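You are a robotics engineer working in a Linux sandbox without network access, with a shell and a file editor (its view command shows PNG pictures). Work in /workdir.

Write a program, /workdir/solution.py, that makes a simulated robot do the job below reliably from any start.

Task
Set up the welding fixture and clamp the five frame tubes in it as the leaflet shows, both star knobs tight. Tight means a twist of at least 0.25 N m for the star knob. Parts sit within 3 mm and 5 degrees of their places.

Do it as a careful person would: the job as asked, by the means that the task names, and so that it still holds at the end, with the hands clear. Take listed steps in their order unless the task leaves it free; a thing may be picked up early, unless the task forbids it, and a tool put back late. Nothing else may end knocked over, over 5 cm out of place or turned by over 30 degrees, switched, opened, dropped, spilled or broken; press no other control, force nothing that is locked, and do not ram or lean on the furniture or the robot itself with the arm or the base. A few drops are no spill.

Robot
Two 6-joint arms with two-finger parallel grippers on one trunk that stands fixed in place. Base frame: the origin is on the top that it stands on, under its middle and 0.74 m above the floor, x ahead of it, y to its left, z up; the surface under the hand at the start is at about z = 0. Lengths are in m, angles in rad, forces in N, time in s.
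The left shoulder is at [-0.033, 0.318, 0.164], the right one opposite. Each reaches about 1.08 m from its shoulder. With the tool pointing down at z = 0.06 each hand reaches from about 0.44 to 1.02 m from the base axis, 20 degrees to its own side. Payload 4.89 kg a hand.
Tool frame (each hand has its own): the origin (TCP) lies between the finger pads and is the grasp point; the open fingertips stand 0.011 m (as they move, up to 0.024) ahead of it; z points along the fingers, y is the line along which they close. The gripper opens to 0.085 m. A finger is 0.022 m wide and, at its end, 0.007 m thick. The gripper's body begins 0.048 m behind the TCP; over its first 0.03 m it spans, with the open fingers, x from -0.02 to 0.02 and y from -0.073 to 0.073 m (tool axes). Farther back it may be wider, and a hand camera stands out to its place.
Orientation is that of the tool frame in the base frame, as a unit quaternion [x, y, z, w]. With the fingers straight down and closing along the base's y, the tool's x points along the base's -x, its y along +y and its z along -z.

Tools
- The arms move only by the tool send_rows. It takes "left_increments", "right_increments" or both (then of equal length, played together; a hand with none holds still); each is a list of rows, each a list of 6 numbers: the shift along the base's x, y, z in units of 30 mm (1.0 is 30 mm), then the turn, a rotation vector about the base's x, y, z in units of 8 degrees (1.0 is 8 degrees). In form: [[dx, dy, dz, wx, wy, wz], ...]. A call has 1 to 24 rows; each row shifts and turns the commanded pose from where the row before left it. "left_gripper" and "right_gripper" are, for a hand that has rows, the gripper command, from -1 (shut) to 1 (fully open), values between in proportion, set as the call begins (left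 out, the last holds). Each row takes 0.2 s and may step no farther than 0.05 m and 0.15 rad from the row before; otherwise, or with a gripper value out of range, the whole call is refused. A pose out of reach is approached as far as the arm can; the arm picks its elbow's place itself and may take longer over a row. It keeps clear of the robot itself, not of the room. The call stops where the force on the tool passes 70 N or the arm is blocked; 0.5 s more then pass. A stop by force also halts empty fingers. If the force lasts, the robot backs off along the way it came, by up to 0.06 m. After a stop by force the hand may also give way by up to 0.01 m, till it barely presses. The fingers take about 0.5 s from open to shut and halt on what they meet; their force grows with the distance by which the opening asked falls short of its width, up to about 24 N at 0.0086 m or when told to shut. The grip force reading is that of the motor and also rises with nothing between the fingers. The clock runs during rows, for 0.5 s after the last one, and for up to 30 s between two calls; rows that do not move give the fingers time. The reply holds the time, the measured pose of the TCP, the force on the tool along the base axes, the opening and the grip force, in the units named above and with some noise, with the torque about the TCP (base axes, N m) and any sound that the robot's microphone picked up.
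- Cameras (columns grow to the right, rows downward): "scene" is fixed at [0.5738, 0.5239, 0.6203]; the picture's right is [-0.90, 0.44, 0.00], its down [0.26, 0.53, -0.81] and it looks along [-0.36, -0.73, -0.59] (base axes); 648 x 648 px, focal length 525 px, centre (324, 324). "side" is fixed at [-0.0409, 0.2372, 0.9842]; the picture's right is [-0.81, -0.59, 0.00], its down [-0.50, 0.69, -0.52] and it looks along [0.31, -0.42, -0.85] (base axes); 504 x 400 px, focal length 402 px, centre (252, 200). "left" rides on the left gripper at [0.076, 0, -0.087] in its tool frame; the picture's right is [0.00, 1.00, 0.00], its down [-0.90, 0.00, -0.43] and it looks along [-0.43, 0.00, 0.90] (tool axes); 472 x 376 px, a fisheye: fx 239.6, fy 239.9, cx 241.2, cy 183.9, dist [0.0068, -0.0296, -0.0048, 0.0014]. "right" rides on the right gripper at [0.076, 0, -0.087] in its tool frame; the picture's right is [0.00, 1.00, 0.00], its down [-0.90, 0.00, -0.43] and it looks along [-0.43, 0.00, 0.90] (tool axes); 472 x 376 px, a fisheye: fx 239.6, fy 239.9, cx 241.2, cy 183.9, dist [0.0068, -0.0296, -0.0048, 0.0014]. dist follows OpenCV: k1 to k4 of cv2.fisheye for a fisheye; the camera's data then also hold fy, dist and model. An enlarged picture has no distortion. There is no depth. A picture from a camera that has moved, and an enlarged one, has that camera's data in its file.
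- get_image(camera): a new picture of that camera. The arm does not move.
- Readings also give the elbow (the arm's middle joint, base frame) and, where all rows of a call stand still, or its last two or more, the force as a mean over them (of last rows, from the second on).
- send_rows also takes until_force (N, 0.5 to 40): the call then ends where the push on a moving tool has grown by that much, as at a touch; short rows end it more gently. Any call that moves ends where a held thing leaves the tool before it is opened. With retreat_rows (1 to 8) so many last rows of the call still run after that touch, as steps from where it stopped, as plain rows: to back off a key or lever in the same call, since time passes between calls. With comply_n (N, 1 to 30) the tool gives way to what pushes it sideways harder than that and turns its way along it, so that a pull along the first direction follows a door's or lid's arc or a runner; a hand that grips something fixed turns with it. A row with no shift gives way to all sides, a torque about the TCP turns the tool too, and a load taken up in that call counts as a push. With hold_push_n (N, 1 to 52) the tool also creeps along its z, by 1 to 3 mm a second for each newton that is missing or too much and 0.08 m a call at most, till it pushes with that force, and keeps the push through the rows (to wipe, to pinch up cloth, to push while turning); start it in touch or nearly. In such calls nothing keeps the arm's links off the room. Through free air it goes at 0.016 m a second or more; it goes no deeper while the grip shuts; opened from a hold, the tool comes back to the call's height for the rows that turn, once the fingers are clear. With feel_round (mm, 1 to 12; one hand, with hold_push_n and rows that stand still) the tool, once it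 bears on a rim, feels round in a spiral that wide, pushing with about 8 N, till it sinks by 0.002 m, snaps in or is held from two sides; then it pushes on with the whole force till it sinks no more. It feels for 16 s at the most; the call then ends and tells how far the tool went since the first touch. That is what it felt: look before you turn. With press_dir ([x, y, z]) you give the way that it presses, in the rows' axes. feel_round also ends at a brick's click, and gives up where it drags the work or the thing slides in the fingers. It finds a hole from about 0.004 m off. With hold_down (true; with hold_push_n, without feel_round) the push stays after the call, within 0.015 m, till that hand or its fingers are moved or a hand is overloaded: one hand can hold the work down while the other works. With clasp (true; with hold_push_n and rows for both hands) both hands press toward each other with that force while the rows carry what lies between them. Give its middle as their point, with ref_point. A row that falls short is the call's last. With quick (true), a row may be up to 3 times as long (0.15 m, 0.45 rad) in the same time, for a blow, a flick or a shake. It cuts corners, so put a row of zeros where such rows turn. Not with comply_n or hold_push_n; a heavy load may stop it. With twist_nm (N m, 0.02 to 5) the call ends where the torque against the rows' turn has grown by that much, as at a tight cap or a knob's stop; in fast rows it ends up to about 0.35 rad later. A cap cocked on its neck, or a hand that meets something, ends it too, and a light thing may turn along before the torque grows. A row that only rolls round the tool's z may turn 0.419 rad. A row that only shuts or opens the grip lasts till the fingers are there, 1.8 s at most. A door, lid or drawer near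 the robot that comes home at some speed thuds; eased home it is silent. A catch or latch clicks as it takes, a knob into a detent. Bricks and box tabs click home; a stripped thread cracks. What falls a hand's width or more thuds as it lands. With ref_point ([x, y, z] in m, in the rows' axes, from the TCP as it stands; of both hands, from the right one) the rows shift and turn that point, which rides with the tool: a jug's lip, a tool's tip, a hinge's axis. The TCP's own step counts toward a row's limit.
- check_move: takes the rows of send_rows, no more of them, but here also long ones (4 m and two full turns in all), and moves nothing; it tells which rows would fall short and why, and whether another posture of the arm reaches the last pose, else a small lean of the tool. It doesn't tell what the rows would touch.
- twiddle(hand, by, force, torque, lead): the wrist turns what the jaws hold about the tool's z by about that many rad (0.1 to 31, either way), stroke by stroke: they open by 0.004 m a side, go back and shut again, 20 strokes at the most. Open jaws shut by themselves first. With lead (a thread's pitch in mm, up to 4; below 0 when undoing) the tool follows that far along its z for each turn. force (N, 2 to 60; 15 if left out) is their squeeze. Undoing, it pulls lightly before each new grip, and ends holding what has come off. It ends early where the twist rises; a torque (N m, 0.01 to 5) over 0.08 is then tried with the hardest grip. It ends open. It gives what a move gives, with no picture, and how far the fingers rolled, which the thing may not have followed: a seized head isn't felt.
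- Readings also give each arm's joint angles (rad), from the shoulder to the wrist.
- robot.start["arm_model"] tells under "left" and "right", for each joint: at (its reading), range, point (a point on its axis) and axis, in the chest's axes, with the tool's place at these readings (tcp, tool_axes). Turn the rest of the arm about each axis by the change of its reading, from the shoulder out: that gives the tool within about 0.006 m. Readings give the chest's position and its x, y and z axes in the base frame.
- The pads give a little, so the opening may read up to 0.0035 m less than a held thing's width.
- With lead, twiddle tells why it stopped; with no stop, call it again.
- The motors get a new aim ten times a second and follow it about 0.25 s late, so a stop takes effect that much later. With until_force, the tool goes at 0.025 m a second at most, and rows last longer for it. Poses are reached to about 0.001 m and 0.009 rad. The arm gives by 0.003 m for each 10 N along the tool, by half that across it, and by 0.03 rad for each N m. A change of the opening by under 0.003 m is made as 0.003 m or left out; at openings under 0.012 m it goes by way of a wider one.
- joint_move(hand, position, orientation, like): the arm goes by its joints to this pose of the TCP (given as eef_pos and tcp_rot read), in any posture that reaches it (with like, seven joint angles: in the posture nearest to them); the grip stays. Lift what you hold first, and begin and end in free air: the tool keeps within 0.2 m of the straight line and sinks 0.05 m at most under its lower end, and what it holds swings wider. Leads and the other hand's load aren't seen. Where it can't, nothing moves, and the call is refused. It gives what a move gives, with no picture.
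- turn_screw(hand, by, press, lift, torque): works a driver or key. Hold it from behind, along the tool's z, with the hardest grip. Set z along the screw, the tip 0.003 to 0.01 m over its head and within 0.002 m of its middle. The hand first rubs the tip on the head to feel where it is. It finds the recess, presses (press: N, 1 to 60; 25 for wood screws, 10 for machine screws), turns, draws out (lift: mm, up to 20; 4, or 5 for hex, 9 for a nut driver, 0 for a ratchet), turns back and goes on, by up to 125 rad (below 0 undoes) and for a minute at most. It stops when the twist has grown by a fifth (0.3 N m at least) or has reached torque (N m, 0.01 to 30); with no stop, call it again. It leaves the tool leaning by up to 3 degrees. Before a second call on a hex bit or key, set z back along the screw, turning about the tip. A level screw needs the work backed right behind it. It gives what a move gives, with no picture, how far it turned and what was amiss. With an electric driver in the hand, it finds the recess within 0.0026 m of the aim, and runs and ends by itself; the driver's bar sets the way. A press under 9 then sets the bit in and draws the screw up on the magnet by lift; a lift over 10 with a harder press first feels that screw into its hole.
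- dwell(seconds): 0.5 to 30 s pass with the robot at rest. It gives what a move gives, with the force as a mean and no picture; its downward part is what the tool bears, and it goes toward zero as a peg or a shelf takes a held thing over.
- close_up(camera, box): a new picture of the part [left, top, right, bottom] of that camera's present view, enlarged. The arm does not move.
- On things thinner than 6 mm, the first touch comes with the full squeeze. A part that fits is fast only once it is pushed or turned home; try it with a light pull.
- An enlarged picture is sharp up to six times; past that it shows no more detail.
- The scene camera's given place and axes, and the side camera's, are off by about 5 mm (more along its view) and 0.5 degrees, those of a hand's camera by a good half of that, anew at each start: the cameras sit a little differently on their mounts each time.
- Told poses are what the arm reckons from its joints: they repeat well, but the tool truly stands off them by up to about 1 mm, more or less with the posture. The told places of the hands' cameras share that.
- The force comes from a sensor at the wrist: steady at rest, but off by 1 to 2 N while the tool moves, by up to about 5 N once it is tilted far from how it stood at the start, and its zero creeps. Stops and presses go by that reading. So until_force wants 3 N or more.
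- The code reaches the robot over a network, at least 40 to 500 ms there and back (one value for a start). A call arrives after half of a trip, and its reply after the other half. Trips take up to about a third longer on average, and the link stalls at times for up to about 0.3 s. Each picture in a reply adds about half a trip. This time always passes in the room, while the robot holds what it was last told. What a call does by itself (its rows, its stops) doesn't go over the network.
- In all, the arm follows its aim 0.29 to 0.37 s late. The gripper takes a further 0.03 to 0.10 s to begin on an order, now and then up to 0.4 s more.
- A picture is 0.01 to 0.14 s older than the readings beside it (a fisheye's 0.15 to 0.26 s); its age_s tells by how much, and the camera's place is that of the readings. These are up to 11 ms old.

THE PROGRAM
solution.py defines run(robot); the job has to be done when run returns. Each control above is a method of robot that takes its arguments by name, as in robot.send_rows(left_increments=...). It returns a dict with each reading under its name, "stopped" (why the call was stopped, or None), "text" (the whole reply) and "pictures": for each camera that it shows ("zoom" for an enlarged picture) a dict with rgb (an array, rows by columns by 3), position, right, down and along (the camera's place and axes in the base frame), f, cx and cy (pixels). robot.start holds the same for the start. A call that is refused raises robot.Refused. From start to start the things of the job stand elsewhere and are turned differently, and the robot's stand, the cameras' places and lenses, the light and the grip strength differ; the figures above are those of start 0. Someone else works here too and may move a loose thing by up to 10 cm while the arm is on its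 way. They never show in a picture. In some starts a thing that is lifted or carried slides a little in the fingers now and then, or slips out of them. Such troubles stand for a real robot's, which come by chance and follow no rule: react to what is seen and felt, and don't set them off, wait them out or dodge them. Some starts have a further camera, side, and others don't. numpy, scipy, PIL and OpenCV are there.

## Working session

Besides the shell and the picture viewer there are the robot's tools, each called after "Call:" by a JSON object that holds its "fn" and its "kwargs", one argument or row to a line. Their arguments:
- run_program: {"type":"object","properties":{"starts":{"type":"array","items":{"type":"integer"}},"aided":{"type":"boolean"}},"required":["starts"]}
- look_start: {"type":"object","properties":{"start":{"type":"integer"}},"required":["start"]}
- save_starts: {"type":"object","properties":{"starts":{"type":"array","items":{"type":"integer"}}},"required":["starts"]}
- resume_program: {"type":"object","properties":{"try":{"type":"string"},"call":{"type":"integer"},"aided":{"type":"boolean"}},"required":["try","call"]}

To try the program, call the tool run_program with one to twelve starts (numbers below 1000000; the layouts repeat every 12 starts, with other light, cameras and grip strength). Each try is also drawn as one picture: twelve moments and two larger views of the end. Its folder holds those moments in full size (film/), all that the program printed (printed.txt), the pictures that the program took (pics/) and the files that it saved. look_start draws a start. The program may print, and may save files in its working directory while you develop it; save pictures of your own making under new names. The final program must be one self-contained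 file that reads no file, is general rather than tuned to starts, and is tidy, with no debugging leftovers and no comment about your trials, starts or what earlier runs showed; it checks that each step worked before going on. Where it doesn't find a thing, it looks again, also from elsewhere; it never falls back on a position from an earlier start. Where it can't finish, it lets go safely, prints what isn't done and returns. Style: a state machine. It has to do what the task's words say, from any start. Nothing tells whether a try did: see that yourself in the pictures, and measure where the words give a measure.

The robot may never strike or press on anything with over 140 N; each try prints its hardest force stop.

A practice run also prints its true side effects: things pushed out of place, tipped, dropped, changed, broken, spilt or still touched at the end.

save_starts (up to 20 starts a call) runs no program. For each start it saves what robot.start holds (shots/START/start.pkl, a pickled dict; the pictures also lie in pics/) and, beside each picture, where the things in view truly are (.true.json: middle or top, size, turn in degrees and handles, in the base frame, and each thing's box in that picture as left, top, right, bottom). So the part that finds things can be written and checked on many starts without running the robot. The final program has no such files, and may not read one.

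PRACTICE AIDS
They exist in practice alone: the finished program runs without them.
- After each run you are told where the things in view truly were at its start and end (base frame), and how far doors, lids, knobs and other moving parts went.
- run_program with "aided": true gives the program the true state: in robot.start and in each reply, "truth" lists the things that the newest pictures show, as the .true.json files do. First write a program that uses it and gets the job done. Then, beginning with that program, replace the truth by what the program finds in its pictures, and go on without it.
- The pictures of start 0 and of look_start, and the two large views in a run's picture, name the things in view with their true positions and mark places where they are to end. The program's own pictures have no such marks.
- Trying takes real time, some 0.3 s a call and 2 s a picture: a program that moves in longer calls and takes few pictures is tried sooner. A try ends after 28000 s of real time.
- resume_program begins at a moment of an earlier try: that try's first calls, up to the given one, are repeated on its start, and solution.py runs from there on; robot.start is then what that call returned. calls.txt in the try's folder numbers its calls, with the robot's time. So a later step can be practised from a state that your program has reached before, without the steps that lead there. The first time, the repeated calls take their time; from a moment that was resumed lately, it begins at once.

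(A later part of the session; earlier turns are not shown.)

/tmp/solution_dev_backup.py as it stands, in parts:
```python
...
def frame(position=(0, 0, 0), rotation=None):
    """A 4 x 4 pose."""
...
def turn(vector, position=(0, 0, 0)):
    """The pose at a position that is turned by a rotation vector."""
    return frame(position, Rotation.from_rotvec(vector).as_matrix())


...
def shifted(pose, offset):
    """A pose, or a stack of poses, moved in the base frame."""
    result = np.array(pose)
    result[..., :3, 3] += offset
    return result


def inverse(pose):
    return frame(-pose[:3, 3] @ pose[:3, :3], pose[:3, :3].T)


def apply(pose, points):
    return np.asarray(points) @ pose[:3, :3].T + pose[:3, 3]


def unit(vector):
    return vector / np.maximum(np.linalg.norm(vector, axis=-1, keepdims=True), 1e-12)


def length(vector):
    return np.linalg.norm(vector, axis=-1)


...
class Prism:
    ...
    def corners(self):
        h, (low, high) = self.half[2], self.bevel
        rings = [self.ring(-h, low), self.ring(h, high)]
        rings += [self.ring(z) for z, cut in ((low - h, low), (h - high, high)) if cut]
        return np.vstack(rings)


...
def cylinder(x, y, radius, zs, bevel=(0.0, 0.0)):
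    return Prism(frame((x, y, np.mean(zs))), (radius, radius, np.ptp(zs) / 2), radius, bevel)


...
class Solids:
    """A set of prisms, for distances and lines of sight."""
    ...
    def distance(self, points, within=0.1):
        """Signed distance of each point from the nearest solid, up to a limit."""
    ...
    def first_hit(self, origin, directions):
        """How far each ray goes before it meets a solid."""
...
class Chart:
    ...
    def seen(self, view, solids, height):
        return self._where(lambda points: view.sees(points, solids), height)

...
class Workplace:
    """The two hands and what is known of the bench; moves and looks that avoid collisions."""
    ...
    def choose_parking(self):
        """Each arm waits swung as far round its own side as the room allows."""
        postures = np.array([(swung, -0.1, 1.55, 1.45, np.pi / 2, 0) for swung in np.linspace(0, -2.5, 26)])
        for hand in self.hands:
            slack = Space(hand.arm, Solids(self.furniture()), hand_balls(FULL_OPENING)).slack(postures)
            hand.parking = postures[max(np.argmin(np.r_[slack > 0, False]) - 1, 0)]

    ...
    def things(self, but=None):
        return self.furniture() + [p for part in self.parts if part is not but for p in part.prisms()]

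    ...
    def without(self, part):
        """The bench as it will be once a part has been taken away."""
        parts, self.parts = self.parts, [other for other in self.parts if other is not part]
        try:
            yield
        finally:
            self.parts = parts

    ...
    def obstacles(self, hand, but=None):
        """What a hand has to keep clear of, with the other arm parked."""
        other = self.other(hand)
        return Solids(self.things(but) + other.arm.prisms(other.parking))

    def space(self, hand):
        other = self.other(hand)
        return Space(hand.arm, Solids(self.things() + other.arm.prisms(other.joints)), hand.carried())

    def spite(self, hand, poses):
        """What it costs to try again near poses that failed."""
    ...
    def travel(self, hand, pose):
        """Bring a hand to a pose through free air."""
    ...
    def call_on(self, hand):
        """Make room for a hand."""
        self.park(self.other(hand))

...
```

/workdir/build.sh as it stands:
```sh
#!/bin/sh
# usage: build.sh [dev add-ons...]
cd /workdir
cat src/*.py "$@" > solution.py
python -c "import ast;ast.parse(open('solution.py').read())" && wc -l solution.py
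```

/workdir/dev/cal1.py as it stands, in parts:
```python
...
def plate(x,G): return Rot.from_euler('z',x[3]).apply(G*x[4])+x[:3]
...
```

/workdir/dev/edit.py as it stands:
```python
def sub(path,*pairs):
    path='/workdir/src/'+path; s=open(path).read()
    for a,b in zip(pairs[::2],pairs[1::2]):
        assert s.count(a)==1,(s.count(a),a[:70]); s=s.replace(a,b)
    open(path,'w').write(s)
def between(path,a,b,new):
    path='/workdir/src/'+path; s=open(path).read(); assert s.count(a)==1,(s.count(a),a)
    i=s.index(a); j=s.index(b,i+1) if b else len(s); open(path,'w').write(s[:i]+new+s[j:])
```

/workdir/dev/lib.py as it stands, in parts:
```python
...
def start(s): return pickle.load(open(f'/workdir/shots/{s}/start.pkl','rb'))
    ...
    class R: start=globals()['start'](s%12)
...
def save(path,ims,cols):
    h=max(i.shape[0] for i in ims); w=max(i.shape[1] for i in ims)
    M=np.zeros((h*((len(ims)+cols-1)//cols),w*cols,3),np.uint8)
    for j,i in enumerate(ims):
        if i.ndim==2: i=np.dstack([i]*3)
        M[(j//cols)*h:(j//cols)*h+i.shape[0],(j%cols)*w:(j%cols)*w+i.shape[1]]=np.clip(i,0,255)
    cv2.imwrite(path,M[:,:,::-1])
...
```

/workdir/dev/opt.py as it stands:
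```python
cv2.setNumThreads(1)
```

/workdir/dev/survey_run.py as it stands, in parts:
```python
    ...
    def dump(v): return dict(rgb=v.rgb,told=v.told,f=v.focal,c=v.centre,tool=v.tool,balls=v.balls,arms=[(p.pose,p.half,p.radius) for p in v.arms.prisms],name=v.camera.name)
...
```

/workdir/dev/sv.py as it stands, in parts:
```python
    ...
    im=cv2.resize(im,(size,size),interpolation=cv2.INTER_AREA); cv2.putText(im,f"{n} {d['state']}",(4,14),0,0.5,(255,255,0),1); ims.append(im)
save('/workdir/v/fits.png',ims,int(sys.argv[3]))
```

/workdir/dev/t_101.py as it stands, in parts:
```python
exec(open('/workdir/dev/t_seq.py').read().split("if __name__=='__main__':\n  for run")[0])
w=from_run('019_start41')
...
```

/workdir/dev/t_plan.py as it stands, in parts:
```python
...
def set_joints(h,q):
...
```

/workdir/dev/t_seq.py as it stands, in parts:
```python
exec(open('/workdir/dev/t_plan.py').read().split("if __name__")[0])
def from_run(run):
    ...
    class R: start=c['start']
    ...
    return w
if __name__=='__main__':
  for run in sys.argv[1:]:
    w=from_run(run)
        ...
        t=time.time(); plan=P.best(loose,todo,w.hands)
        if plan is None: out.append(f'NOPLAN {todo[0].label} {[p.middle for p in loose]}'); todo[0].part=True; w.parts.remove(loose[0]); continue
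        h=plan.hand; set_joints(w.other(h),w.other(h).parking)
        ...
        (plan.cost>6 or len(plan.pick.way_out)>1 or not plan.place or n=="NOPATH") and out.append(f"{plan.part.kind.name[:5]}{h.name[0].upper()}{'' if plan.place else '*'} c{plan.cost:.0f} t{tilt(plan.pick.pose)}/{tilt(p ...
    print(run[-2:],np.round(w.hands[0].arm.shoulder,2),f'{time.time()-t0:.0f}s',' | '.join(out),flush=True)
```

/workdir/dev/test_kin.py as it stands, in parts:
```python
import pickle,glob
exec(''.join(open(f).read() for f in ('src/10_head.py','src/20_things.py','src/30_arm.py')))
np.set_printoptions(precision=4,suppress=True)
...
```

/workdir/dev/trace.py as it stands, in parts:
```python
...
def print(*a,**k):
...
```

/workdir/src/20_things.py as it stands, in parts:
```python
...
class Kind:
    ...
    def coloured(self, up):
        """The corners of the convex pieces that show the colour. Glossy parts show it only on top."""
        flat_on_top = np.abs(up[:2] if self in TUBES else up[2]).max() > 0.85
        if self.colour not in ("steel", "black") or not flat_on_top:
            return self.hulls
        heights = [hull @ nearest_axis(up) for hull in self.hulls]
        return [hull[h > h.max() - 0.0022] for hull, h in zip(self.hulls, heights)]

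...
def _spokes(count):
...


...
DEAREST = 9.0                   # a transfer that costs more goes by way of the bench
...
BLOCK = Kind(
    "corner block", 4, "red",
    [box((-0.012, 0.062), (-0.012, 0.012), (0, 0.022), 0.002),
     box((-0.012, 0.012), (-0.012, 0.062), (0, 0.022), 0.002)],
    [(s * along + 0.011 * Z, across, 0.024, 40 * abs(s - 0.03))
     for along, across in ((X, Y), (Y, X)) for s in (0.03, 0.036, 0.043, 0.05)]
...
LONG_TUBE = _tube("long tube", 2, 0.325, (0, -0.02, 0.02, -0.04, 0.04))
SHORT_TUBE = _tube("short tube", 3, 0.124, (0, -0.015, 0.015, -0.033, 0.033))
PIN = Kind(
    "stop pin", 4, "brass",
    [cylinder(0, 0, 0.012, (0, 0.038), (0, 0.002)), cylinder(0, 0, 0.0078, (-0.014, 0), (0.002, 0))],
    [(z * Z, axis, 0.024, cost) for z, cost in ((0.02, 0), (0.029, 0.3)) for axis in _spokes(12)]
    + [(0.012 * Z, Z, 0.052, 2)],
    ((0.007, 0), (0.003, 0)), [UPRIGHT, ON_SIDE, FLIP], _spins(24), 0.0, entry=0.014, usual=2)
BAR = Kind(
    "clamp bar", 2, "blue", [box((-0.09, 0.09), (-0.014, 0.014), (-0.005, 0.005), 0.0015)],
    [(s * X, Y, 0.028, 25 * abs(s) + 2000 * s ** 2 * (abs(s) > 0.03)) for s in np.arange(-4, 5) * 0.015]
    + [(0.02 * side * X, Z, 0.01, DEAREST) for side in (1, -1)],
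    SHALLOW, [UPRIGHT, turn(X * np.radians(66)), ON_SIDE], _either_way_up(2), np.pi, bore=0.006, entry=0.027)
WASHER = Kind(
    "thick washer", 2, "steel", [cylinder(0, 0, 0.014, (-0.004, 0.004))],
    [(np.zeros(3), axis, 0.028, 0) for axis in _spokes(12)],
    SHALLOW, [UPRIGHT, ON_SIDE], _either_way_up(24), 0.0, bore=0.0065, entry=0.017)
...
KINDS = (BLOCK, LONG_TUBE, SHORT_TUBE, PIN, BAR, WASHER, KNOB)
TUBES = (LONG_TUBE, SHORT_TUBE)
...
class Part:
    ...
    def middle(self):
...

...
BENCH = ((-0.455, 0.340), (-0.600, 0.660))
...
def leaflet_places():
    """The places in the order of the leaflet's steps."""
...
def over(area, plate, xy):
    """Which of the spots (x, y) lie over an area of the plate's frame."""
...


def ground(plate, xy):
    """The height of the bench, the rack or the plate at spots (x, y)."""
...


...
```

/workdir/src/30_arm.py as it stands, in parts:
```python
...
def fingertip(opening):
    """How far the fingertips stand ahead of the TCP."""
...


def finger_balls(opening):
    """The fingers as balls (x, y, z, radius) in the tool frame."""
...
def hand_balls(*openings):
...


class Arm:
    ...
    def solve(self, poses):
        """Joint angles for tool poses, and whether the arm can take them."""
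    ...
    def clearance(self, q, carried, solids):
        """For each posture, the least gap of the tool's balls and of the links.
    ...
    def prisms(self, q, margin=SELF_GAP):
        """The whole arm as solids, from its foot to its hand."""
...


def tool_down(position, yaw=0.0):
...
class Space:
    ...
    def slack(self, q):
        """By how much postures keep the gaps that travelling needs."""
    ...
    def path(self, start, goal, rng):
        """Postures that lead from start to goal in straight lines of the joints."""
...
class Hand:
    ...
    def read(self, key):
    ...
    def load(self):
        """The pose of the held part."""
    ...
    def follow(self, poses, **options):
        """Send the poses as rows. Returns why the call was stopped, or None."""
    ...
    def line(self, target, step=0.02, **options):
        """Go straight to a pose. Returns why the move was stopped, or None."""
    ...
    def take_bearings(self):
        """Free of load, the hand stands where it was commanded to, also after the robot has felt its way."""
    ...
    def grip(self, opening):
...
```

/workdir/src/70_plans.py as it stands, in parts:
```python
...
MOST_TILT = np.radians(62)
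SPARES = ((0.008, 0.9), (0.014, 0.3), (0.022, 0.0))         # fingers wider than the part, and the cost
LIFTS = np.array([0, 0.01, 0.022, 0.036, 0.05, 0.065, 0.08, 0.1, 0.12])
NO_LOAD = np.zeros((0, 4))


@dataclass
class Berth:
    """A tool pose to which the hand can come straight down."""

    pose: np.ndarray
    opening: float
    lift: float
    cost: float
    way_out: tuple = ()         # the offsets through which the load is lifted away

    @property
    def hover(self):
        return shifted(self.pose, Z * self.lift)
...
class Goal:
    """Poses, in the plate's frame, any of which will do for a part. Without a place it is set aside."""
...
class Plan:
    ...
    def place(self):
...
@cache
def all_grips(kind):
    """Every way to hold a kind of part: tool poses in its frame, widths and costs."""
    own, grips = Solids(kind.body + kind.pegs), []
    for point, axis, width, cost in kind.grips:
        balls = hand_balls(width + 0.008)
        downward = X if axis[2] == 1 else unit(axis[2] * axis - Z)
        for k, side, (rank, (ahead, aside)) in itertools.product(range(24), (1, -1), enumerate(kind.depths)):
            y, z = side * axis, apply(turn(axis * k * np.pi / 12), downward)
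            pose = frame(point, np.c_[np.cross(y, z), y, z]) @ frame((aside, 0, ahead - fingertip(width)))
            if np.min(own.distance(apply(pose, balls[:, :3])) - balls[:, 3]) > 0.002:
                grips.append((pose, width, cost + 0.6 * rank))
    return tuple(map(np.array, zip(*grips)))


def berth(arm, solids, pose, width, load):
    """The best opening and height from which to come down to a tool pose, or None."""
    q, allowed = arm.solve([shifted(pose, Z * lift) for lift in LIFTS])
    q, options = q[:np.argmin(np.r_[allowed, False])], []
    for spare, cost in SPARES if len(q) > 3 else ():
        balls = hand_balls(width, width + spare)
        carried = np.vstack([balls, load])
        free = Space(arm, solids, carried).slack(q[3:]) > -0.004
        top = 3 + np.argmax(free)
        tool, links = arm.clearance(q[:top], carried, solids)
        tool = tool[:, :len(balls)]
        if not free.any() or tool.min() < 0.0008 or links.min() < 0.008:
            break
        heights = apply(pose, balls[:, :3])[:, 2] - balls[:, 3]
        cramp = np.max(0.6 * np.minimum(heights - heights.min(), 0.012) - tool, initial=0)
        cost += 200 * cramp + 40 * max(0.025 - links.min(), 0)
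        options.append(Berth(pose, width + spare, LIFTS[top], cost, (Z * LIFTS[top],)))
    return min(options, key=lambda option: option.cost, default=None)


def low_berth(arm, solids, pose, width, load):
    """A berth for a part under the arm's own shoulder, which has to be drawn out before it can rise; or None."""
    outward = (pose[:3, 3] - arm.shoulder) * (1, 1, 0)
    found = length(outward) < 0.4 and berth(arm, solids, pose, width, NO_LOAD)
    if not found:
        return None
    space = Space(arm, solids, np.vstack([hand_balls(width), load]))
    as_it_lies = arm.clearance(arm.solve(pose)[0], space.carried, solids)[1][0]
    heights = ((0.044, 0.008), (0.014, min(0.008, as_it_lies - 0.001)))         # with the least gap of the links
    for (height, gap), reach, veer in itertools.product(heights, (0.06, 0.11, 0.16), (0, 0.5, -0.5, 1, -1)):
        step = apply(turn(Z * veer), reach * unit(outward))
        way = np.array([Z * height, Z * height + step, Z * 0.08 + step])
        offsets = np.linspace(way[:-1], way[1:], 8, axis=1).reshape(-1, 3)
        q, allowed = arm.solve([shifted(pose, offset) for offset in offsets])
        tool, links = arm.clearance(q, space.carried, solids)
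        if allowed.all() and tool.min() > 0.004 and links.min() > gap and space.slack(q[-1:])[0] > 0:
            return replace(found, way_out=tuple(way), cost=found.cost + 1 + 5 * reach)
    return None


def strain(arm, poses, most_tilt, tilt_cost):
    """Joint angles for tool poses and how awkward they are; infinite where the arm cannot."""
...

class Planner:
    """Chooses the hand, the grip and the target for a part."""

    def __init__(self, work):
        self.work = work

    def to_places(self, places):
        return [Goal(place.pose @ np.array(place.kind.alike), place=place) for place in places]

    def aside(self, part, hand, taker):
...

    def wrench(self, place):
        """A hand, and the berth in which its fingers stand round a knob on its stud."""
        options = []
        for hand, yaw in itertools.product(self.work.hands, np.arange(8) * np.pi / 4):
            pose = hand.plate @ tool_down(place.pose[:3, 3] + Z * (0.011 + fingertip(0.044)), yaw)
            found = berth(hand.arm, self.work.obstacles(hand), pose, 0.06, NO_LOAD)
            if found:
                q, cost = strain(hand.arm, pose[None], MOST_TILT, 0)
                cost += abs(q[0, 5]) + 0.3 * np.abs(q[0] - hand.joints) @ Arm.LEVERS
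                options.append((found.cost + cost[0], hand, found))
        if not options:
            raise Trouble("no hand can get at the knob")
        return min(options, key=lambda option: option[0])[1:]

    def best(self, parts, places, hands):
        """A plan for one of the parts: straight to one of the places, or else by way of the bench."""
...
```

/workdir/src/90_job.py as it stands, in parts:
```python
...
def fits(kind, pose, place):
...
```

```bash
cd /workdir; python - <<'E'
import sys; sys.path.insert(0,'/workdir/dev')
from edit import *
sub('70_plans.py','''    heights = ((0.044, 0.008), (0.014, min(0.008, as_it_lies - 0.001)))         # with the least gap of the links
''','''    heights = ((0.044, 0.008), (0.014, min(0.008, as_it_lies - 0.001)))         # with the load's gap to the arm
''','''        tool, links = arm.clearance(q, space.carried, solids)
        if allowed.all() and tool.min() > 0.004 and links.min() > gap and space.slack(q[-1:])[0] > 0:
''','''        tool, laden = arm.clearance(q, space.carried, solids)
        links = arm.clearance(q, hand_balls(width), solids)[1]
        clear = tool.min() > 0.004 and links.min() > 0.008 and laden.min() > gap
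        if allowed.all() and clear and space.slack(q[-1:])[0] > 0:
''')
E
cat > dev/t_mover.py <<'E'
exec(open('/workdir/dev/t_seq.py').read().split("if __name__=='__main__':\n  for run")[0])
# t_mover.py N RUN... : move each due part at random, ask for a plan
N=int(sys.argv[1]); rng=np.random.default_rng(int(time.time())); fails=[]; total=0
for run in sys.argv[2:]:
    w=from_run(run)
    for h in w.hands: set_joints(h,h.parking)
    P=Planner(w); places=leaflet_places(); t0=time.time(); out=[]
    for it in range(32):
        todo=[p for p in places if p.part is None]
        if not todo: break
        todo=[p for p in todo if p.step==todo[0].step]
        loose=[p for p in w.parts if p.kind is todo[0].kind and p.place is None]
        if not loose: todo[0].part=True; continue
        plan=P.best(loose,todo,w.hands)
        if plan is None: out.append(f'NOPLAN {todo[0].label}'); todo[0].part=True; w.parts.remove(loose[0]); continue
        part=plan.part; p0=part.pose; S=Solids(w.things(but=part)+[cylinder(.06,y,.08,(0,.2)) for y in(-.42,.42)]); n=0
        for _ in range(60):
            if n>=N or apply(p0,part.kind.corners)[:,2].min()>0.004 or (part.kind is BLOCK and p0[2,2]>.99): break
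            a=rng.uniform(0,7); q=shifted(p0,rng.uniform(.04,.1)*np.array([np.cos(a),np.sin(a),0])); pts=apply(q,part.kind.bulk)
            if S.distance(pts).min()<0.004 or not over(BENCH,w.plate,pts).all(): continue
            n+=1; total+=1; part.pose=q; pl=P.best([part],todo,w.hands)
            if pl is None:
                out.append(f'{part.kind.name[-4:]} {np.round(part.middle[:2],2)} gap {1000*S.distance(pts).min():.0f}')
                fails.append((run,w.plate,[(p.kind.name,p.pose,p.place and places.index(p.place)) for p in w.parts],w.parts.index(part)))
        part.pose=w.plate@plan.target; part.place=plan.place
        if plan.place: plan.place.part=part
    print(run[-2:],total,f'{time.time()-t0:.0f}s',' | '.join(out),flush=True)
pickle.dump(fails,open(f'/workdir/dev/fails_{sys.argv[2][-2:]}.pkl','wb'))
E
export OMP_NUM_THREADS=1 OPENBLAS_NUM_THREADS=1; (timeout 570 python dev/t_mover.py 3 019_start{36,37,38,39,40,41} > /tmp/a.txt 2>&1 &) ; timeout 570 python dev/t_mover.py 3 019_start{42,43,44,45,46,47} > /tmp/b.txt 2>&1; sleep 5; cat /tmp/a.txt /tmp/b.txt
```

```text
36 48 43s tube [ 0.24 -0.45] gap 17
37 105 82s lock [ 0.12 -0.31] gap 12
38 159 54s tube [ 0.26 -0.22] gap 5
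39 207 51s tube [ 0.16 -0.49] gap 28 | sher [0.16 0.44] gap 5
40 261 17s 
41 309 56s NOPLAN step 5, stop pin 1 of 4 | NOPLAN step 5, stop pin 4 of 4
42 54 61s tube [ 0.25 -0.16] gap 7 | tube [ 0.24 -0.44] gap 6 | tube [ 0.22 -0.46] gap 30 | sher [ 0.05 -0.04] gap 6 | sher [0.07 0.06] gap 26
43 101 35s 
44 154 83s tube [ 0.25 -0.57] gap 16 |  bar [ 0.7  -0.79] gap 5
45 208 47s  bar [ 0.72 -0.96] gap 12 |  bar [ 0.68 -0.89] gap 32 |  bar [ 0.69 -0.96] gap 44
46 262 34s 
47 310 42s tube [ 0.59 -0.29] gap 5
```

```bash
cd /workdir; cat > dev/t_fails.py <<'E'
exec(open('/workdir/dev/t_seq.py').read().split("if __name__=='__main__':\n  for run")[0])
def cases(*files):
    for f in files:
        for run,plate,parts,i in pickle.load(open(f'/workdir/dev/{f}.pkl','rb')):
            w=from_run(run); places=leaflet_places(); w.parts=[]
            for h in w.hands: set_joints(h,h.parking)
            for n,p,pl in parts:
                part=Part(BYNAME[n],p,0.7); w.parts.append(part)
                if pl is not None: part.place=places[pl]; places[pl].part=part
            part=w.parts[i]; yield run,w,part,[p for p in places if p.kind is part.kind and p.part is None and p.step==min(q.step for q in places if q.kind is part.kind and q.part is None)]
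def topview(w,part,r=.25,n=300):
    c=part.middle[:2]; xs=np.linspace(-r,r,n); P=np.stack(np.meshgrid(c[0]-xs,c[1]-xs,indexing='ij'),-1).reshape(-1,2)
    eye=np.r_[c,200]; rays=unit(np.c_[P,0*P[:,0]]-eye)
    H=lambda S: np.nan_to_num(np.maximum(200+S.first_hit(eye,rays)*rays[:,2],0)).reshape(n,n)
    a=H(Solids(w.things(but=part))); b=H(Solids(part.prisms())); c2=H(Solids([p for h in w.hands for p in h.arm.prisms(h.parking,0)[:2]]))
    im=np.dstack([np.clip(40+a*1500,0,255)]*3); im[b>0]=(255,60,60); im[...,2][c2>0]=255; return np.uint8(im)
if __name__=='__main__':
    ims=[]
    for j,(run,w,part,todo) in enumerate(cases('fails_36','fails_42')):
        im=topview(w,part).copy(); cv2.putText(im,f'{j} {run[-2:]} {np.round(part.middle[:2],2)}',(4,14),0,0.45,(255,255,0),1); ims.append(im)
    save('/workdir/v/fits.png',ims,6)
E
python dev/t_fails.py; python dev/t_seq.py 019_start41
```

```text
41 [ 0.06 -0.42  0.16] 38s NOPLAN step 5, stop pin 1 of 4 [array([0.4636, 0.0716, 0.0307]), array([0.4012, 0.2702, 0.0336])] | NOPLAN step 5, stop pin 4 of 4 [array([0.4012, 0.2702, 0.0336])] | shortR* c9 t30/30 LOW[0.01 0.06] | thickR c8 t30/30
```

View /workdir/v/fits.png

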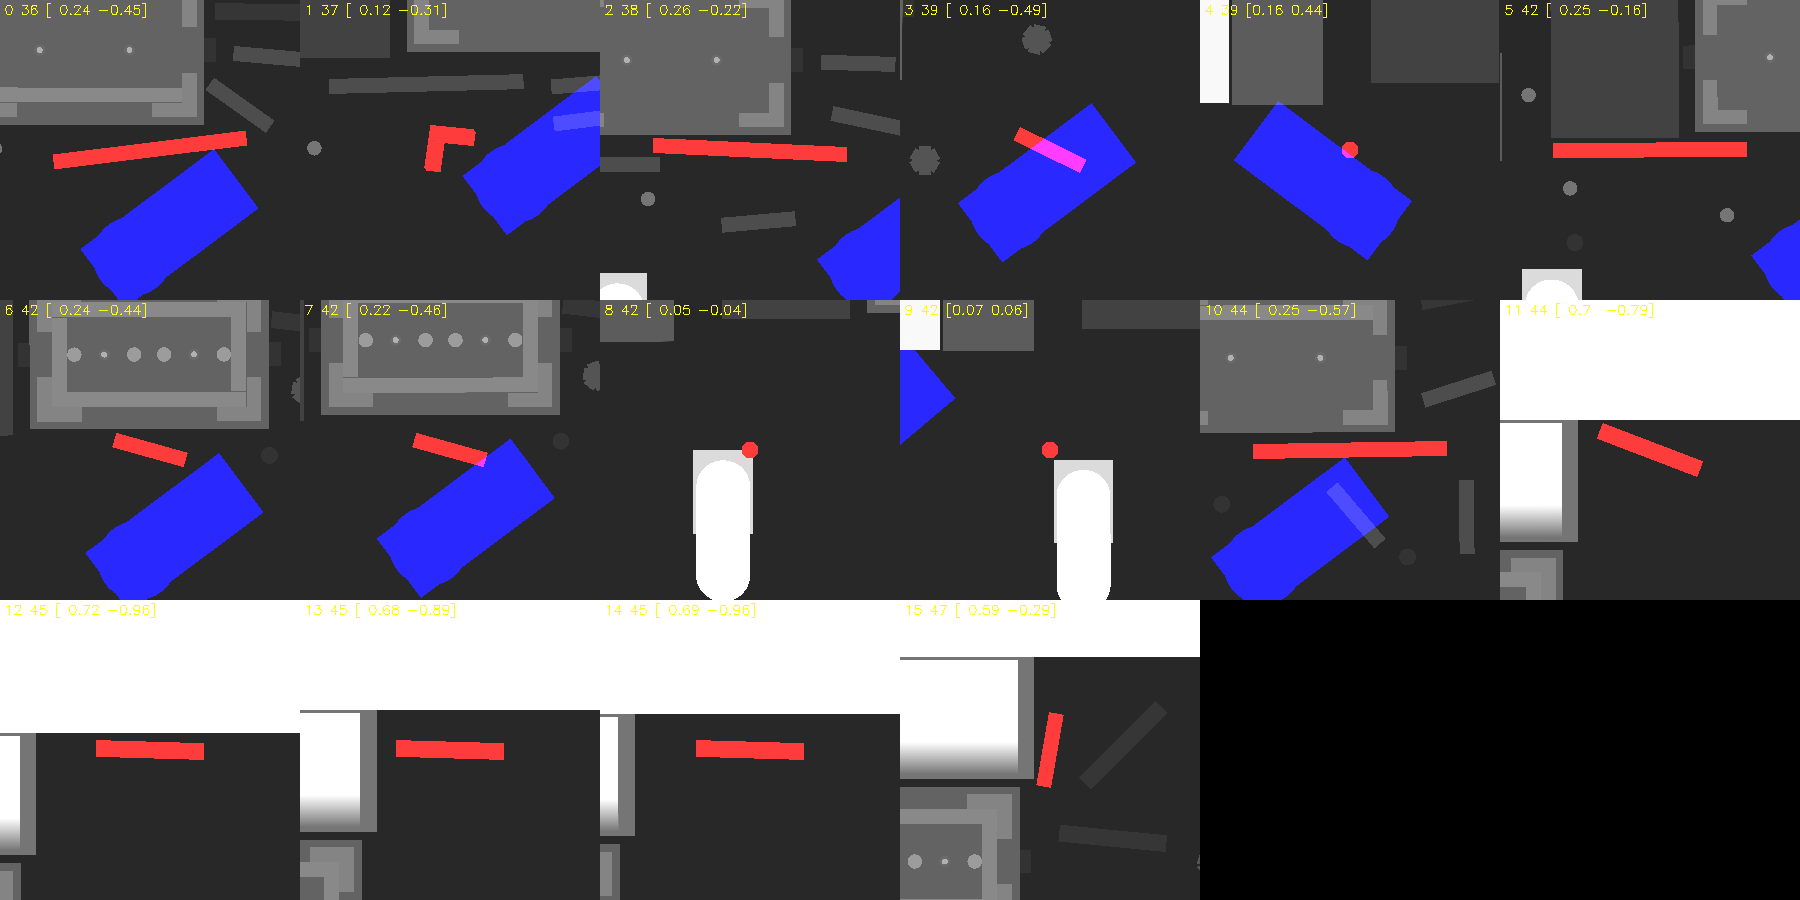

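```bash
cd /workdir; python - <<'E'
exec(open('/workdir/dev/lib.py').read())
import os
for r in sorted(glob.glob('runs/020_start*')):
    n=len(os.listdir(r+'/views')); seen={}
    for k in range(n-1,max(n-12,0),-1):
        d=pickle.load(open(f'{r}/views/{k}.pkl','rb'))
        for t in d['truth']:
            if t['name']=='clamp bar' and t['centre'][2]>.06: seen.setdefault(round(t['centre'][1],2),t['yaw'])
    print(r[-2:],seen,[l.split('at')[0][5:].strip()+l.split('at')[1].split('call')[0] for l in open(r+'/printed.txt') if l.startswith('DROP') and ('knob' in l or 'washer' in l)])
E
cat > dev/exp_drag.py <<'E'

np.set_printoptions(precision=3,suppress=True,linewidth=200)
BYNAME={k.name:k for k in KINDS}
def parts_from(T):
    parts=[]
    for t in T:
        if t['name'] not in BYNAME: continue
        k=BYNAME[t['name']]; yaw=np.radians(t['yaw']); c=np.array(t['centre'])
        if k is BLOCK: R=turn(Z*yaw)@(k.rests[0] if t['tilt']>10 else np.eye(4))
        elif k is PIN: R=turn(Z*yaw)@(turn(Y*np.pi/2) if t['tilt']>10 else np.eye(4))
        elif k in TUBES: R=turn(Z*yaw)@turn(Y*np.pi/2)
        else: R=turn(Z*yaw)
        R[:3,3]=0; m=(k.corners.min(0)+k.corners.max(0))/2
        parts.append(Part(k,shifted(R,c-apply(R,m))))
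    return parts
def run(robot):
    open('/workdir/dev/opt.py').close()
    w=Workplace(robot); T=robot.start['truth']; w.parts=parts_from(T)
    w.plate=frame((.405,[p for p in w.parts if p.kind is BLOCK and abs(p.pose[2,2])>.99 and abs(p.middle[0]-.377)<.002][0].middle[1]*0+YC,.04)); w.choose_parking()
    for h in w.hands: h.plate=w.plate
    def where(kind,c):
        v=robot.close_up(camera=h.name,box=[86,38,386,338]); v2=robot.get_image(camera='scene')
        T=[t for t in v['truth']+v2['truth'] if t['name']==kind.name]
        t=min(T,key=lambda t:length(np.array(t['centre'])-c)); return np.array(t['centre']),t['yaw'],t['tilt']
    for kind,lean,push in TESTS:
        P=[p for p in w.parts if p.kind is kind and apply(p.pose,kind.corners)[:,2].min()<.004]
        if kind is PIN: P=[p for p in P if abs(p.pose[2,2])<.5] or P
        part=max(P,key=lambda p:min(Solids(w.things(but=p)).distance(apply(p.pose,kind.skin)).min(),.04)-.1*abs(length(p.middle[:2]-w.hands[int(p.middle[1]>0)].arm.shoulder[:2])-.5))
        h=w.hands[int(part.middle[1]>0)]; S=Solids(w.things(but=part))
        ways=[.035*np.array([np.cos(a),np.sin(a),0]) for a in np.arange(16)*np.pi/8]
        way=max(ways,key=lambda d:S.distance(apply(shifted(part.pose,d),kind.skin)).min())
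        pts=apply(part.pose,kind.bulk); top=pts[pts[:,2]>pts[:,2].max()-.001].mean(0)
        best=None
        for yaw in np.arange(24)*np.pi/12:
            pose=tool_down((0,0,0),yaw)@turn(Y*lean); edge=np.array([.011*np.sign(-pose[2,0])*(abs(lean)>.1),0,fingertip(0)])
            pose=shifted(pose,top-apply(pose,edge)); q,c=strain(h.arm,pose[None],MOST_TILT,0)
            b=np.isfinite(c[0]) and berth(h.arm,w.obstacles(h,but=part),pose,0,NO_LOAD)
            if b and (best is None or b.cost+c[0]+abs(q[0,5])*.3<best[0]): best=b.cost+c[0]+abs(q[0,5])*.3,b
        if best is None: print('no berth',kind.name); continue
        b=best[1]; w.call_on(h); h.grip(0.0); w.travel(h,b.hover); c0=where(kind,part.middle)
        h.line(shifted(b.pose,Z*.008),until_force=5); st=h.line(shifted(b.pose,-Z*.004),step=.001,until_force=3); z0=h.pose[2,3]-b.pose[2,3]
        h.follow([h.aim]*4,hold_push_n=push,press_dir=[0,0,-1]); z1=h.pose[2,3]-b.pose[2,3]; f1=h.read('force')
        st2=h.line(shifted(h.aim,way),step=.004,hold_push_n=push,press_dir=[0,0,-1]); f2=h.read('force'); z2=h.pose[2,3]-b.pose[2,3]
        h.line(shifted(h.aim,Z*.07)); h.take_bearings(); c1=where(kind,part.middle+way); d=c1[0]-c0[0]
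        print(f'{kind.name} lean {lean} push {push}: moved {d@unit(way)*1000:.0f} of 35, aside {length(np.cross(d,unit(way)))*1000:.0f}, yaw {c0[1]}->{c1[1]} tilt {c0[2]}->{c1[2]} z {z0*1000:.1f} {z1*1000:.1f} {z2*1000:.1f} F',f1,f2,st2 or '')
        part.pose=shifted(part.pose,d)
YC=-.44
TESTS=[(WASHER,0,5),(WASHER,.6,5),(WASHER,-.6,10),(BAR,0,5),(BAR,.9,8),(SHORT_TUBE,0,5),(SHORT_TUBE,.8,10),(LONG_TUBE,0,8),(LONG_TUBE,.5,15),(PIN,0,5),(BLOCK,0,6)]
E
./build.sh dev/exp_drag.py
```

```text
48 {-0.41: 0.0, -0.27: 180.0} []
49 {-0.36: 0.0, -0.52: 0.0} ['thick washer [-0.04  0.21  0.06] ']
50 {-0.17: 0.0, -0.01: 0.0} ['thick washer [-0.02 -0.31  0.06] ']
51 {-0.11: -180.0, 0.04: 0.0} ['thick washer [-0.04  0.24  0.07] ']
52 {-0.62: 0.0, -0.47: 0.0} ['thick washer [-0.06  0.23  0.06] ']
53 {} []
54 {-0.51: -180.0, -0.36: -180.0} []
55 {-0.61: 0.0, -0.47: 0.0} []
56 {} []
57 {-0.61: 0.0, -0.47: 0.0} ['thick washer [-0.02 -0.23  0.07] ', 'thick washer [-0.   -0.16  0.05] ', 'thick washer [0.   0.09 0.07] ']
58 {-0.36: 180.0, -0.52: 0.0} ['thick washer [ 0.02 -0.21  0.06] ']
59 {0.04: 2.0, -0.12: 0.0} ['thick washer [-0.02 -0.09  0.07] ']
2389 solution.py
```

Call:
{"fn": "run_program", "kwargs": {
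  "starts": [1,8],
  "aided": true
}}

```text
start 1: the program ran to its end; ended at 255 s after 131 calls; force stops 0; side effects: none; picture: runs/025_start1/film.png
truly, at the start (base frame, m): corner block middle [0.162, -0.253, 0.019], turned -8.0 degrees; corner block middle [0.377, -0.16, 0.022], turned -90.0 degrees; corner block middle [0.659, -0.134, 0.019], turned 98.0 degrees; corner block middle [0.482, -0.16, 0.022], turned -90.0 degrees; stop pin middle [0.547, -0.028, 0.026], turned 36.0 degrees; stop pin middle [0.515, 0.026, 0.012], turned -29.0 degrees; stop pin middle [0.447, 0.093, 0.012], turned -157.0 degrees; stop pin middle [0.119, -0.086, 0.026], turned 171.0 degrees; long tube middle [0.227, -0.273, 0.013], turned -89.0 degrees; long tube middle [0.235, -0.643, 0.013], turned -85.0 degrees; short tube middle [0.145, -0.827, 0.013], turned -83.0 degrees; short tube middle [0.167, -0.547, 0.013], turned 97.0 degrees; short tube middle [0.349, -0.875, 0.013], turned -26.0 degrees; clamp bar middle [0.455, -0.772, 0.005], turned -90.0 degrees; thick washer middle [0.227, -0.852, 0.004], turned -156.0 degrees; clamp bar middle [0.563, -0.741, 0.005], turned -59.0 degrees
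truly, at the end (base frame, m): corner block middle [0.162, -0.253, 0.019], turned -8.0 degrees; corner block middle [0.377, -0.16, 0.022], turned -90.0 degrees; corner block middle [0.634, -0.112, 0.019], turned 105.0 degrees; corner block middle [0.482, -0.16, 0.022], turned -90.0 degrees; stop pin middle [0.547, -0.028, 0.026], turned 36.0 degrees; stop pin middle [0.515, 0.026, 0.012], turned -29.0 degrees; stop pin middle [0.469, 0.103, 0.012], turned 23.0 degrees; stop pin middle [0.119, -0.086, 0.026], turned 171.0 degrees; long tube middle [0.227, -0.273, 0.013], turned -89.0 degrees; long tube middle [0.235, -0.639, 0.013], turned -85.0 degrees; short tube middle [0.145, -0.827, 0.013], turned -83.0 degrees; short tube middle [0.167, -0.547, 0.013], turned 97.0 degrees; short tube middle [0.374, -0.933, 0.013], turned -26.0 degrees; clamp bar middle [0.501, -0.835, 0.005], turned -91.0 degrees; thick washer middle [0.242, -0.946, 0.004], turned -157.0 degrees; clamp bar middle [0.563, -0.741, 0.005], turned -59.0 degrees
thick washer lean 0 push 5: moved 31 of 35, aside 1, yaw -156.0->-156.0 tilt 0->0 z 0.3 0.3 0.2 F [0.  0.8 4. ] [0.  1.3 5.3] 
thick washer lean 0.6 push 5: moved 33 of 35, aside 1, yaw -156.0->-157.0 tilt 0->0 z -1.0 -1.1 -0.6 F [0.9 0.1 3.7] [-0.1  0.8  3.4] 
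thick washer lean -0.6 push 10: moved 33 of 35, aside 0, yaw -157.0->-157.0 tilt 0->0 z -1.6 -1.7 -1.7 F [-0.2  0.1 11.2] [-1.7  2.5 10.7] 
clamp bar lean 0 push 5: moved 31 of 35, aside 0, yaw -90.0->-90.0 tilt 0->0 z -0.0 -0.0 0.1 F [-1.2  0.6  5.6] [0.4 2.3 5.3] 
clamp bar lean 0.9 push 8: moved 36 of 35, aside 68, yaw -90.0->-90.0 tilt 0->0 z -2.6 -2.7 -2.4 F [1.5 0.1 7.2] [0.5 1.3 7.6] 
short tube lean 0 push 5: moved 28 of 35, aside 0, yaw -26.0->-26.0 tilt 0->0 z -0.3 -0.3 -0.2 F [0.  0.3 5.9] [-0.4  1.9  6.2] 
short tube lean 0.8 push 10: moved 35 of 35, aside 1, yaw -26.0->-26.0 tilt 0->0 z -0.6 -0.6 -0.4 F [ 1.5  0.9 10. ] [-0.3  1.8  9.2] 
long tube lean 0 push 8: moved 27 of 35, aside 0, yaw -85.0->-85.0 tilt 0->0 z -0.2 -0.2 -0.3 F [1.  1.3 6.8] [1.1 4.  7.6] 
long tube lean 0.5 push 15: moved 31 of 35, aside 0, yaw -85.0->-85.0 tilt 0->0 z -0.3 -0.4 -0.4 F [ 0.2  4.2 17. ] [-1.  -4.6 14.5] 
stop pin lean 0 push 5: moved 24 of 35, aside 1, yaw -157.0->23.0 tilt 90->90 z -0.5 -0.5 -0.1 F [-1.6  1.5  5.3] [-0.5  1.1  3.7] 
corner block lean 0 push 6: moved 33 of 35, aside 2, yaw 98.0->105.0 tilt 17->17 z -3.6 -8.5 -12.1 F [0.1 2.3 6. ] [ 2.2 -3.   6.3]

start 8: the program ran to its end; ended at 205 s after 120 calls; force stops 0; side effects: fx washer0 is still touched; picture: runs/025_start8/film.png
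truly, at the start (base frame, m): corner block middle [0.377, -0.055, 0.022], turned -90.0 degrees; corner block middle [0.377, -0.16, 0.022], turned -90.0 degrees; corner block middle [0.594, -0.159, 0.019], turned -131.0 degrees; corner block middle [0.482, -0.16, 0.022], turned -90.0 degrees; stop pin middle [0.143, -0.049, 0.026], turned -5.0 degrees; stop pin middle [0.488, -0.227, 0.026], turned -83.0 degrees; stop pin middle [0.326, 0.04, 0.026], turned 112.0 degrees; stop pin middle [0.579, 0.006, 0.012], turned -86.0 degrees; long tube middle [0.233, -0.234, 0.013], turned -88.0 degrees; long tube middle [0.234, -0.609, 0.013], turned -89.0 degrees; short tube middle [0.353, -0.748, 0.013], turned -72.0 degrees; short tube middle [0.141, -0.576, 0.013], turned 41.0 degrees; short tube middle [0.138, -0.761, 0.013], turned 0.0 degrees; clamp bar middle [0.515, -0.774, 0.005], turned -79.0 degrees; thick washer middle [0.072, -0.662, 0.004], turned -151.0 degrees; clamp bar middle [0.639, -0.798, 0.005], turned 69.0 degrees
truly, at the end (base frame, m): corner block middle [0.377, -0.055, 0.022], turned -90.0 degrees; corner block middle [0.377, -0.16, 0.022], turned -90.0 degrees; corner block middle [0.617, -0.16, 0.019], turned -139.0 degrees; corner block middle [0.482, -0.16, 0.022], turned -90.0 degrees; stop pin middle [0.143, -0.049, 0.026], turned -5.0 degrees; stop pin middle [0.488, -0.227, 0.026], turned -83.0 degrees; stop pin middle [0.326, 0.04, 0.026], turned 112.0 degrees; stop pin middle [0.61, 0.005, 0.012], turned -86.0 degrees; long tube middle [0.223, -0.203, 0.013], turned -88.0 degrees; long tube middle [0.234, -0.609, 0.013], turned -89.0 degrees; short tube middle [0.353, -0.782, 0.013], turned -72.0 degrees; short tube middle [0.141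, -0.576, 0.013], turned 41.0 degrees; short tube middle [0.138, -0.761, 0.013], turned 0.0 degrees; clamp bar middle [0.5, -0.809, 0.005], turned -80.0 degrees; thick washer middle [0.617, -0.161, 0.097], turned 108.0 degrees; clamp bar middle [0.639, -0.798, 0.005], turned 69.0 degrees
no berth thick washer
thick washer lean 0.6 push 5: moved 35 of 35, aside 0, yaw -151.0->-151.0 tilt 0->0 z -1.4 -1.5 -1.3 F [1.6 2.8 5. ] [2.4 2.8 5.4] 
thick washer lean -0.6 push 10: moved 35 of 35, aside 67, yaw -151.0->-151.0 tilt 0->0 z -1.3 -1.9 -1.9 F [2.2 2.6 8.8] [5.4 0.  9.5] 
clamp bar lean 0 push 5: moved 4 of 35, aside 1, yaw -79.0->-79.0 tilt 0->0 z 11.3 11.2 10.7 F [-0.1  1.2  4.6] [-1.3  0.9  2. ] 
clamp bar lean 0.9 push 8: moved 35 of 35, aside 0, yaw -79.0->-80.0 tilt 0->0 z -0.8 -0.9 -1.4 F [1.5 1.3 8. ] [4.6 3.  7.6] 
short tube lean 0 push 5: moved 0 of 35, aside 0, yaw -72.0->-72.0 tilt 0->0 z 10.7 10.7 10.9 F [-0.9  1.5  5.3] [0.1 2.4 5.3] 
short tube lean 0.8 push 10: moved 34 of 35, aside 0, yaw -72.0->-72.0 tilt 0->0 z -0.6 -0.7 -0.7 F [ 1.1  1.6 10.5] [2.6 4.3 9.9] 
long tube lean 0 push 8: moved 0 of 35, aside 0, yaw -88.0->-88.0 tilt 0->0 z 10.8 10.8 7.8 F [-2.3  0.2  7.1] [ 0.3  0.5 -0.6] 
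long tube lean 0.5 push 15: moved 32 of 35, aside 3, yaw -88.0->-88.0 tilt 0->0 z 0.5 -0.3 -0.4 F [-5.3  0.1 15.9] [ 1.8 -6.4 13.2] 
stop pin lean 0 push 5: moved 31 of 35, aside 1, yaw -86.0->-86.0 tilt 90->90 z 0.1 0.0 0.2 F [-0.8  0.5  5.1] [-2.7 -0.1  5.4] 
corner block lean 0 push 6: moved 21 of 35, aside 10, yaw -131.0->-139.0 tilt 17->17 z -2.3 -2.5 -12.6 F [1.1 1.6 5.7] [-0.7  0.5  0. ]
```

```bash
cd /workdir
python - <<'E'
import sys; sys.path.insert(0,'/workdir/dev')
from edit import *
sub('20_things.py','''        if self.colour not in ("steel", "black") or not flat_on_top:
            return self.hulls
''','''        if self is WASHER and abs(up[2]) < 0.3:
            return [hull[hull @ up > 0.008] for hull in self.hulls]
        if self.colour not in ("steel", "black") or not flat_on_top:
            return self.hulls
''')
sub('70_plans.py','''NO_LOAD = np.zeros((0, 4))
''','''NO_LOAD = np.zeros((0, 4))
DRAG_OPENING = 0.006            # shut tips could jam in a bore
''',
'''@cache
def all_grips''','''@dataclass
class Tug:
    """The fingertips come down on a part that cannot be gripped, and draw it along a way."""

    hand: Hand
    part: Part
    berth: Berth
    way: np.ndarray


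@cache
def all_grips''',
'''def berth(arm, solids, pose, width, load):''','''def berth(arm, solids, pose, width, load, spares=SPARES):''',
'''    for spare, cost in SPARES if len(q) > 3 else ():''','''    for spare, cost in spares if len(q) > 3 else ():''',
'''class Planner:
''','''def presses(part):
    """Spots on a part's top, and tool poses in which the fingertips hover just over them."""
    points, spots = apply(part.pose, part.kind.bulk), []
    for point in sorted(points[points[:, 2] > points[:, 2].max() - 0.002], key=lambda p: length(p - part.middle)):
        if all(length(point - spot) > max(0.009, part.kind.size / 4) for spot in spots):
            spots.append(np.r_[point[:2], points[:, 2].max()])
    turns = [tool_down((0, 0, 0), k * np.pi / 12) @ turn(Y * lean * np.pi / 12)
             @ frame((-0.011 * np.sign(-lean), 0, -fingertip(DRAG_OPENING))) for k in range(24) for lean in range(-4, 5)]
    return np.repeat(spots, len(turns), axis=0), np.array([shifted(t, s + 0.002 * Z) for s in spots for t in turns])


class Planner:
''',
'''    def wrench(self, place):''','''    def free_ways(self, part):
        """Offsets along which a part can slide over what it lies on."""
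        plate, solids = self.work.plate, Solids(self.work.things(but=part))
        points = apply(part.pose, part.kind.bulk)
        points = points[points[:, 2] > points[:, 2].min() + 0.003]
        least = min(solids.distance(points).min(), 0.002) - 0.001
        for spoke in _spokes(8) + [-spoke for spoke in _spokes(8)]:
            for reach in (0.015, 0.03, 0.05, 0.075, 0.11):
                way = reach * spoke
                level = np.ptp(ground(plate, [part.middle, part.middle + way])) == 0
                swept = points + np.linspace(0 * way, way, 12)[:, None]
                if not (level and over(BENCH, plate, swept[-1]).all() and solids.distance(swept).min() > least):
                    break
                yield way

    def ease(self, part, offset):
        """What it would cost to grip a part once it has been shifted."""
        moved, limit = Part(part.kind, shifted(part.pose, offset)), 3 * DEAREST
        with self.work.without(part):
            for hand in self.work.hands:
                plan = self.plan(hand, moved, [Goal(inverse(self.work.plate) @ moved.pose[None])], limit)
                limit = plan.cost if plan else limit
        return limit

    def tug(self, part):
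        """The best way to draw a part to where it can be gripped, or None."""
        spots, poses = presses(part)
        starts, balls = [], hand_balls(DRAG_OPENING)
        for hand in self.work.hands:
            solids, costs = self.work.obstacles(hand), strain(hand.arm, poses, MOST_TILT, 1)[1]
            costs += 20 * length(spots - part.middle) + self.work.spite(hand, poses)
            order = np.argsort(costs)[:np.isfinite(costs).sum()]
            berths = ((k, berth(hand.arm, solids, poses[k], DRAG_OPENING, NO_LOAD, [(0, costs[k])])) for k in order)
            around = self.work.obstacles(hand, but=part)
            starts += [(hand, around, spots[k], found) for k, found in itertools.islice(
                filter(lambda pair: pair[1], berths), 40)]
        best, limit = None, 3 * DEAREST
        for way in sorted(self.free_ways(part), key=length):
            swivel = [100 * abs(np.cross(spot - part.middle, unit(way))[2]) for _, _, spot, _ in starts]
            costs = np.array([found.cost for *_, found in starts]) + swivel + 20 * length(way)
            for k in np.argsort(costs)[:np.sum(costs < limit)]:
                hand, solids, _, found = starts[k]
                line = [shifted(found.pose, share * way - 0.002 * Z) for share in np.linspace(0, 1, 8)]
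                q, allowed = hand.arm.solve(line)
                tool, links = hand.arm.clearance(q, balls, solids)
                clear = allowed.all() and tool.min() > 0.001 and links.min() > 0.008
                if clear and berth(hand.arm, solids, line[-1], DRAG_OPENING, NO_LOAD, [(0, 0)]):
                    cost = costs[k] + self.ease(part, 0.8 * way)
                    if cost < limit:
                        best, limit = Tug(hand, part, found, way), cost
                    break
        return best

    def wrench(self, place):''')
E
cat > dev/t_tug.py <<'E'
exec(open('/workdir/dev/t_fails.py').read().split("if __name__=='__main__':\n    ims")[0])
def show(j,w,part):
    t=time.time(); g=Planner(w).tug(part)
    print(j,part.kind.name,np.round(part.middle,3),f'{time.time()-t:.0f}s',g and (g.hand.name,tilt(g.berth.pose),np.round(g.way[:2],3),round(float(g.berth.cost),1),round(float(Planner(w).ease(part,.8*g.way)),1)),flush=True)
if __name__=='__main__':
    for j,(run,w,part,todo) in enumerate(cases(*sys.argv[1:])): show(j,w,part)
E
python - <<'E'
exec(open('/workdir/dev/lib.py').read())
p=Part(WASHER,frame((0.4,0,0.004))); s,P=presses(p); print(len(s),len(P))
b=finger_balls(DRAG_OPENING)
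for k in (0,2,4,6,8): q=apply(P[k],b[:,:3]); h=q[:,2]-b[:,3]; print(round(h.min(),4),q[np.argsort(h)[:4]].mean(0)-s[k])
E
export OMP_NUM_THREADS=1 OPENBLAS_NUM_THREADS=1; (timeout 550 python dev/t_tug.py fails_36 > /tmp/a.txt 2>&1 &) ; timeout 550 python dev/t_tug.py fails_42 > /tmp/b.txt 2>&1; sleep 3; cat /tmp/a.txt /tmp/b.txt
```

```text
1728 1728
0.01 [0.    0.    0.002]
0.01 [0.    0.    0.002]
0.01 [0.0028 0.0057 0.0047]
0.01 [ 0.    -0.     0.002]
0.01 [ 0.    -0.     0.002]
0 long tube [ 0.238 -0.45   0.013] 52s ('left', 30, array([0.   , 0.075]), 0.8, 4.3)
1 corner block [ 0.116 -0.312  0.026] 151s ('right', 60, array([-0.078,  0.078]), 1.8, 4.8)
2 long tube [ 0.256 -0.221  0.013] 27s ('left', 0, array([-0.  , -0.11]), 0.3, 0.5)
3 short tube [ 0.161 -0.487  0.013] 78s ('right', 60, array([ 0.078, -0.078]), 1.3, 7.7)
4 thick washer [0.157 0.437 0.004] 109s ('left', 60, array([0.11, 0.  ]), 1.9, 3.9)
0 long tube [ 0.249 -0.164  0.013] 32s ('right', 15, array([-0.028,  0.011]), 0.5, 1.4)
1 short tube [ 0.245 -0.441  0.013] 69s ('right', 45, array([-0.042,  0.102]), 1.0, 7.5)
2 short tube [ 0.221 -0.456  0.013] 84s ('right', 45, array([0.   , 0.075]), 1.2, 8.7)
3 thick washer [ 0.05  -0.045  0.004] 88s ('left', 60, array([0.075, 0.   ]), 2.2, 0.4)
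4 thick washer [0.066 0.056 0.004] 101s ('right', 15, array([0.075, 0.   ]), 0.6, 0.4)
5 long tube [ 0.252 -0.565  0.013] 68s ('right', 30, array([-0.  , -0.11]), 0.8, 2.9)
6 clamp bar [ 0.698 -0.786  0.005] 21s ('right', 15, array([-0.028,  0.011]), 0.4, 0.7)
```

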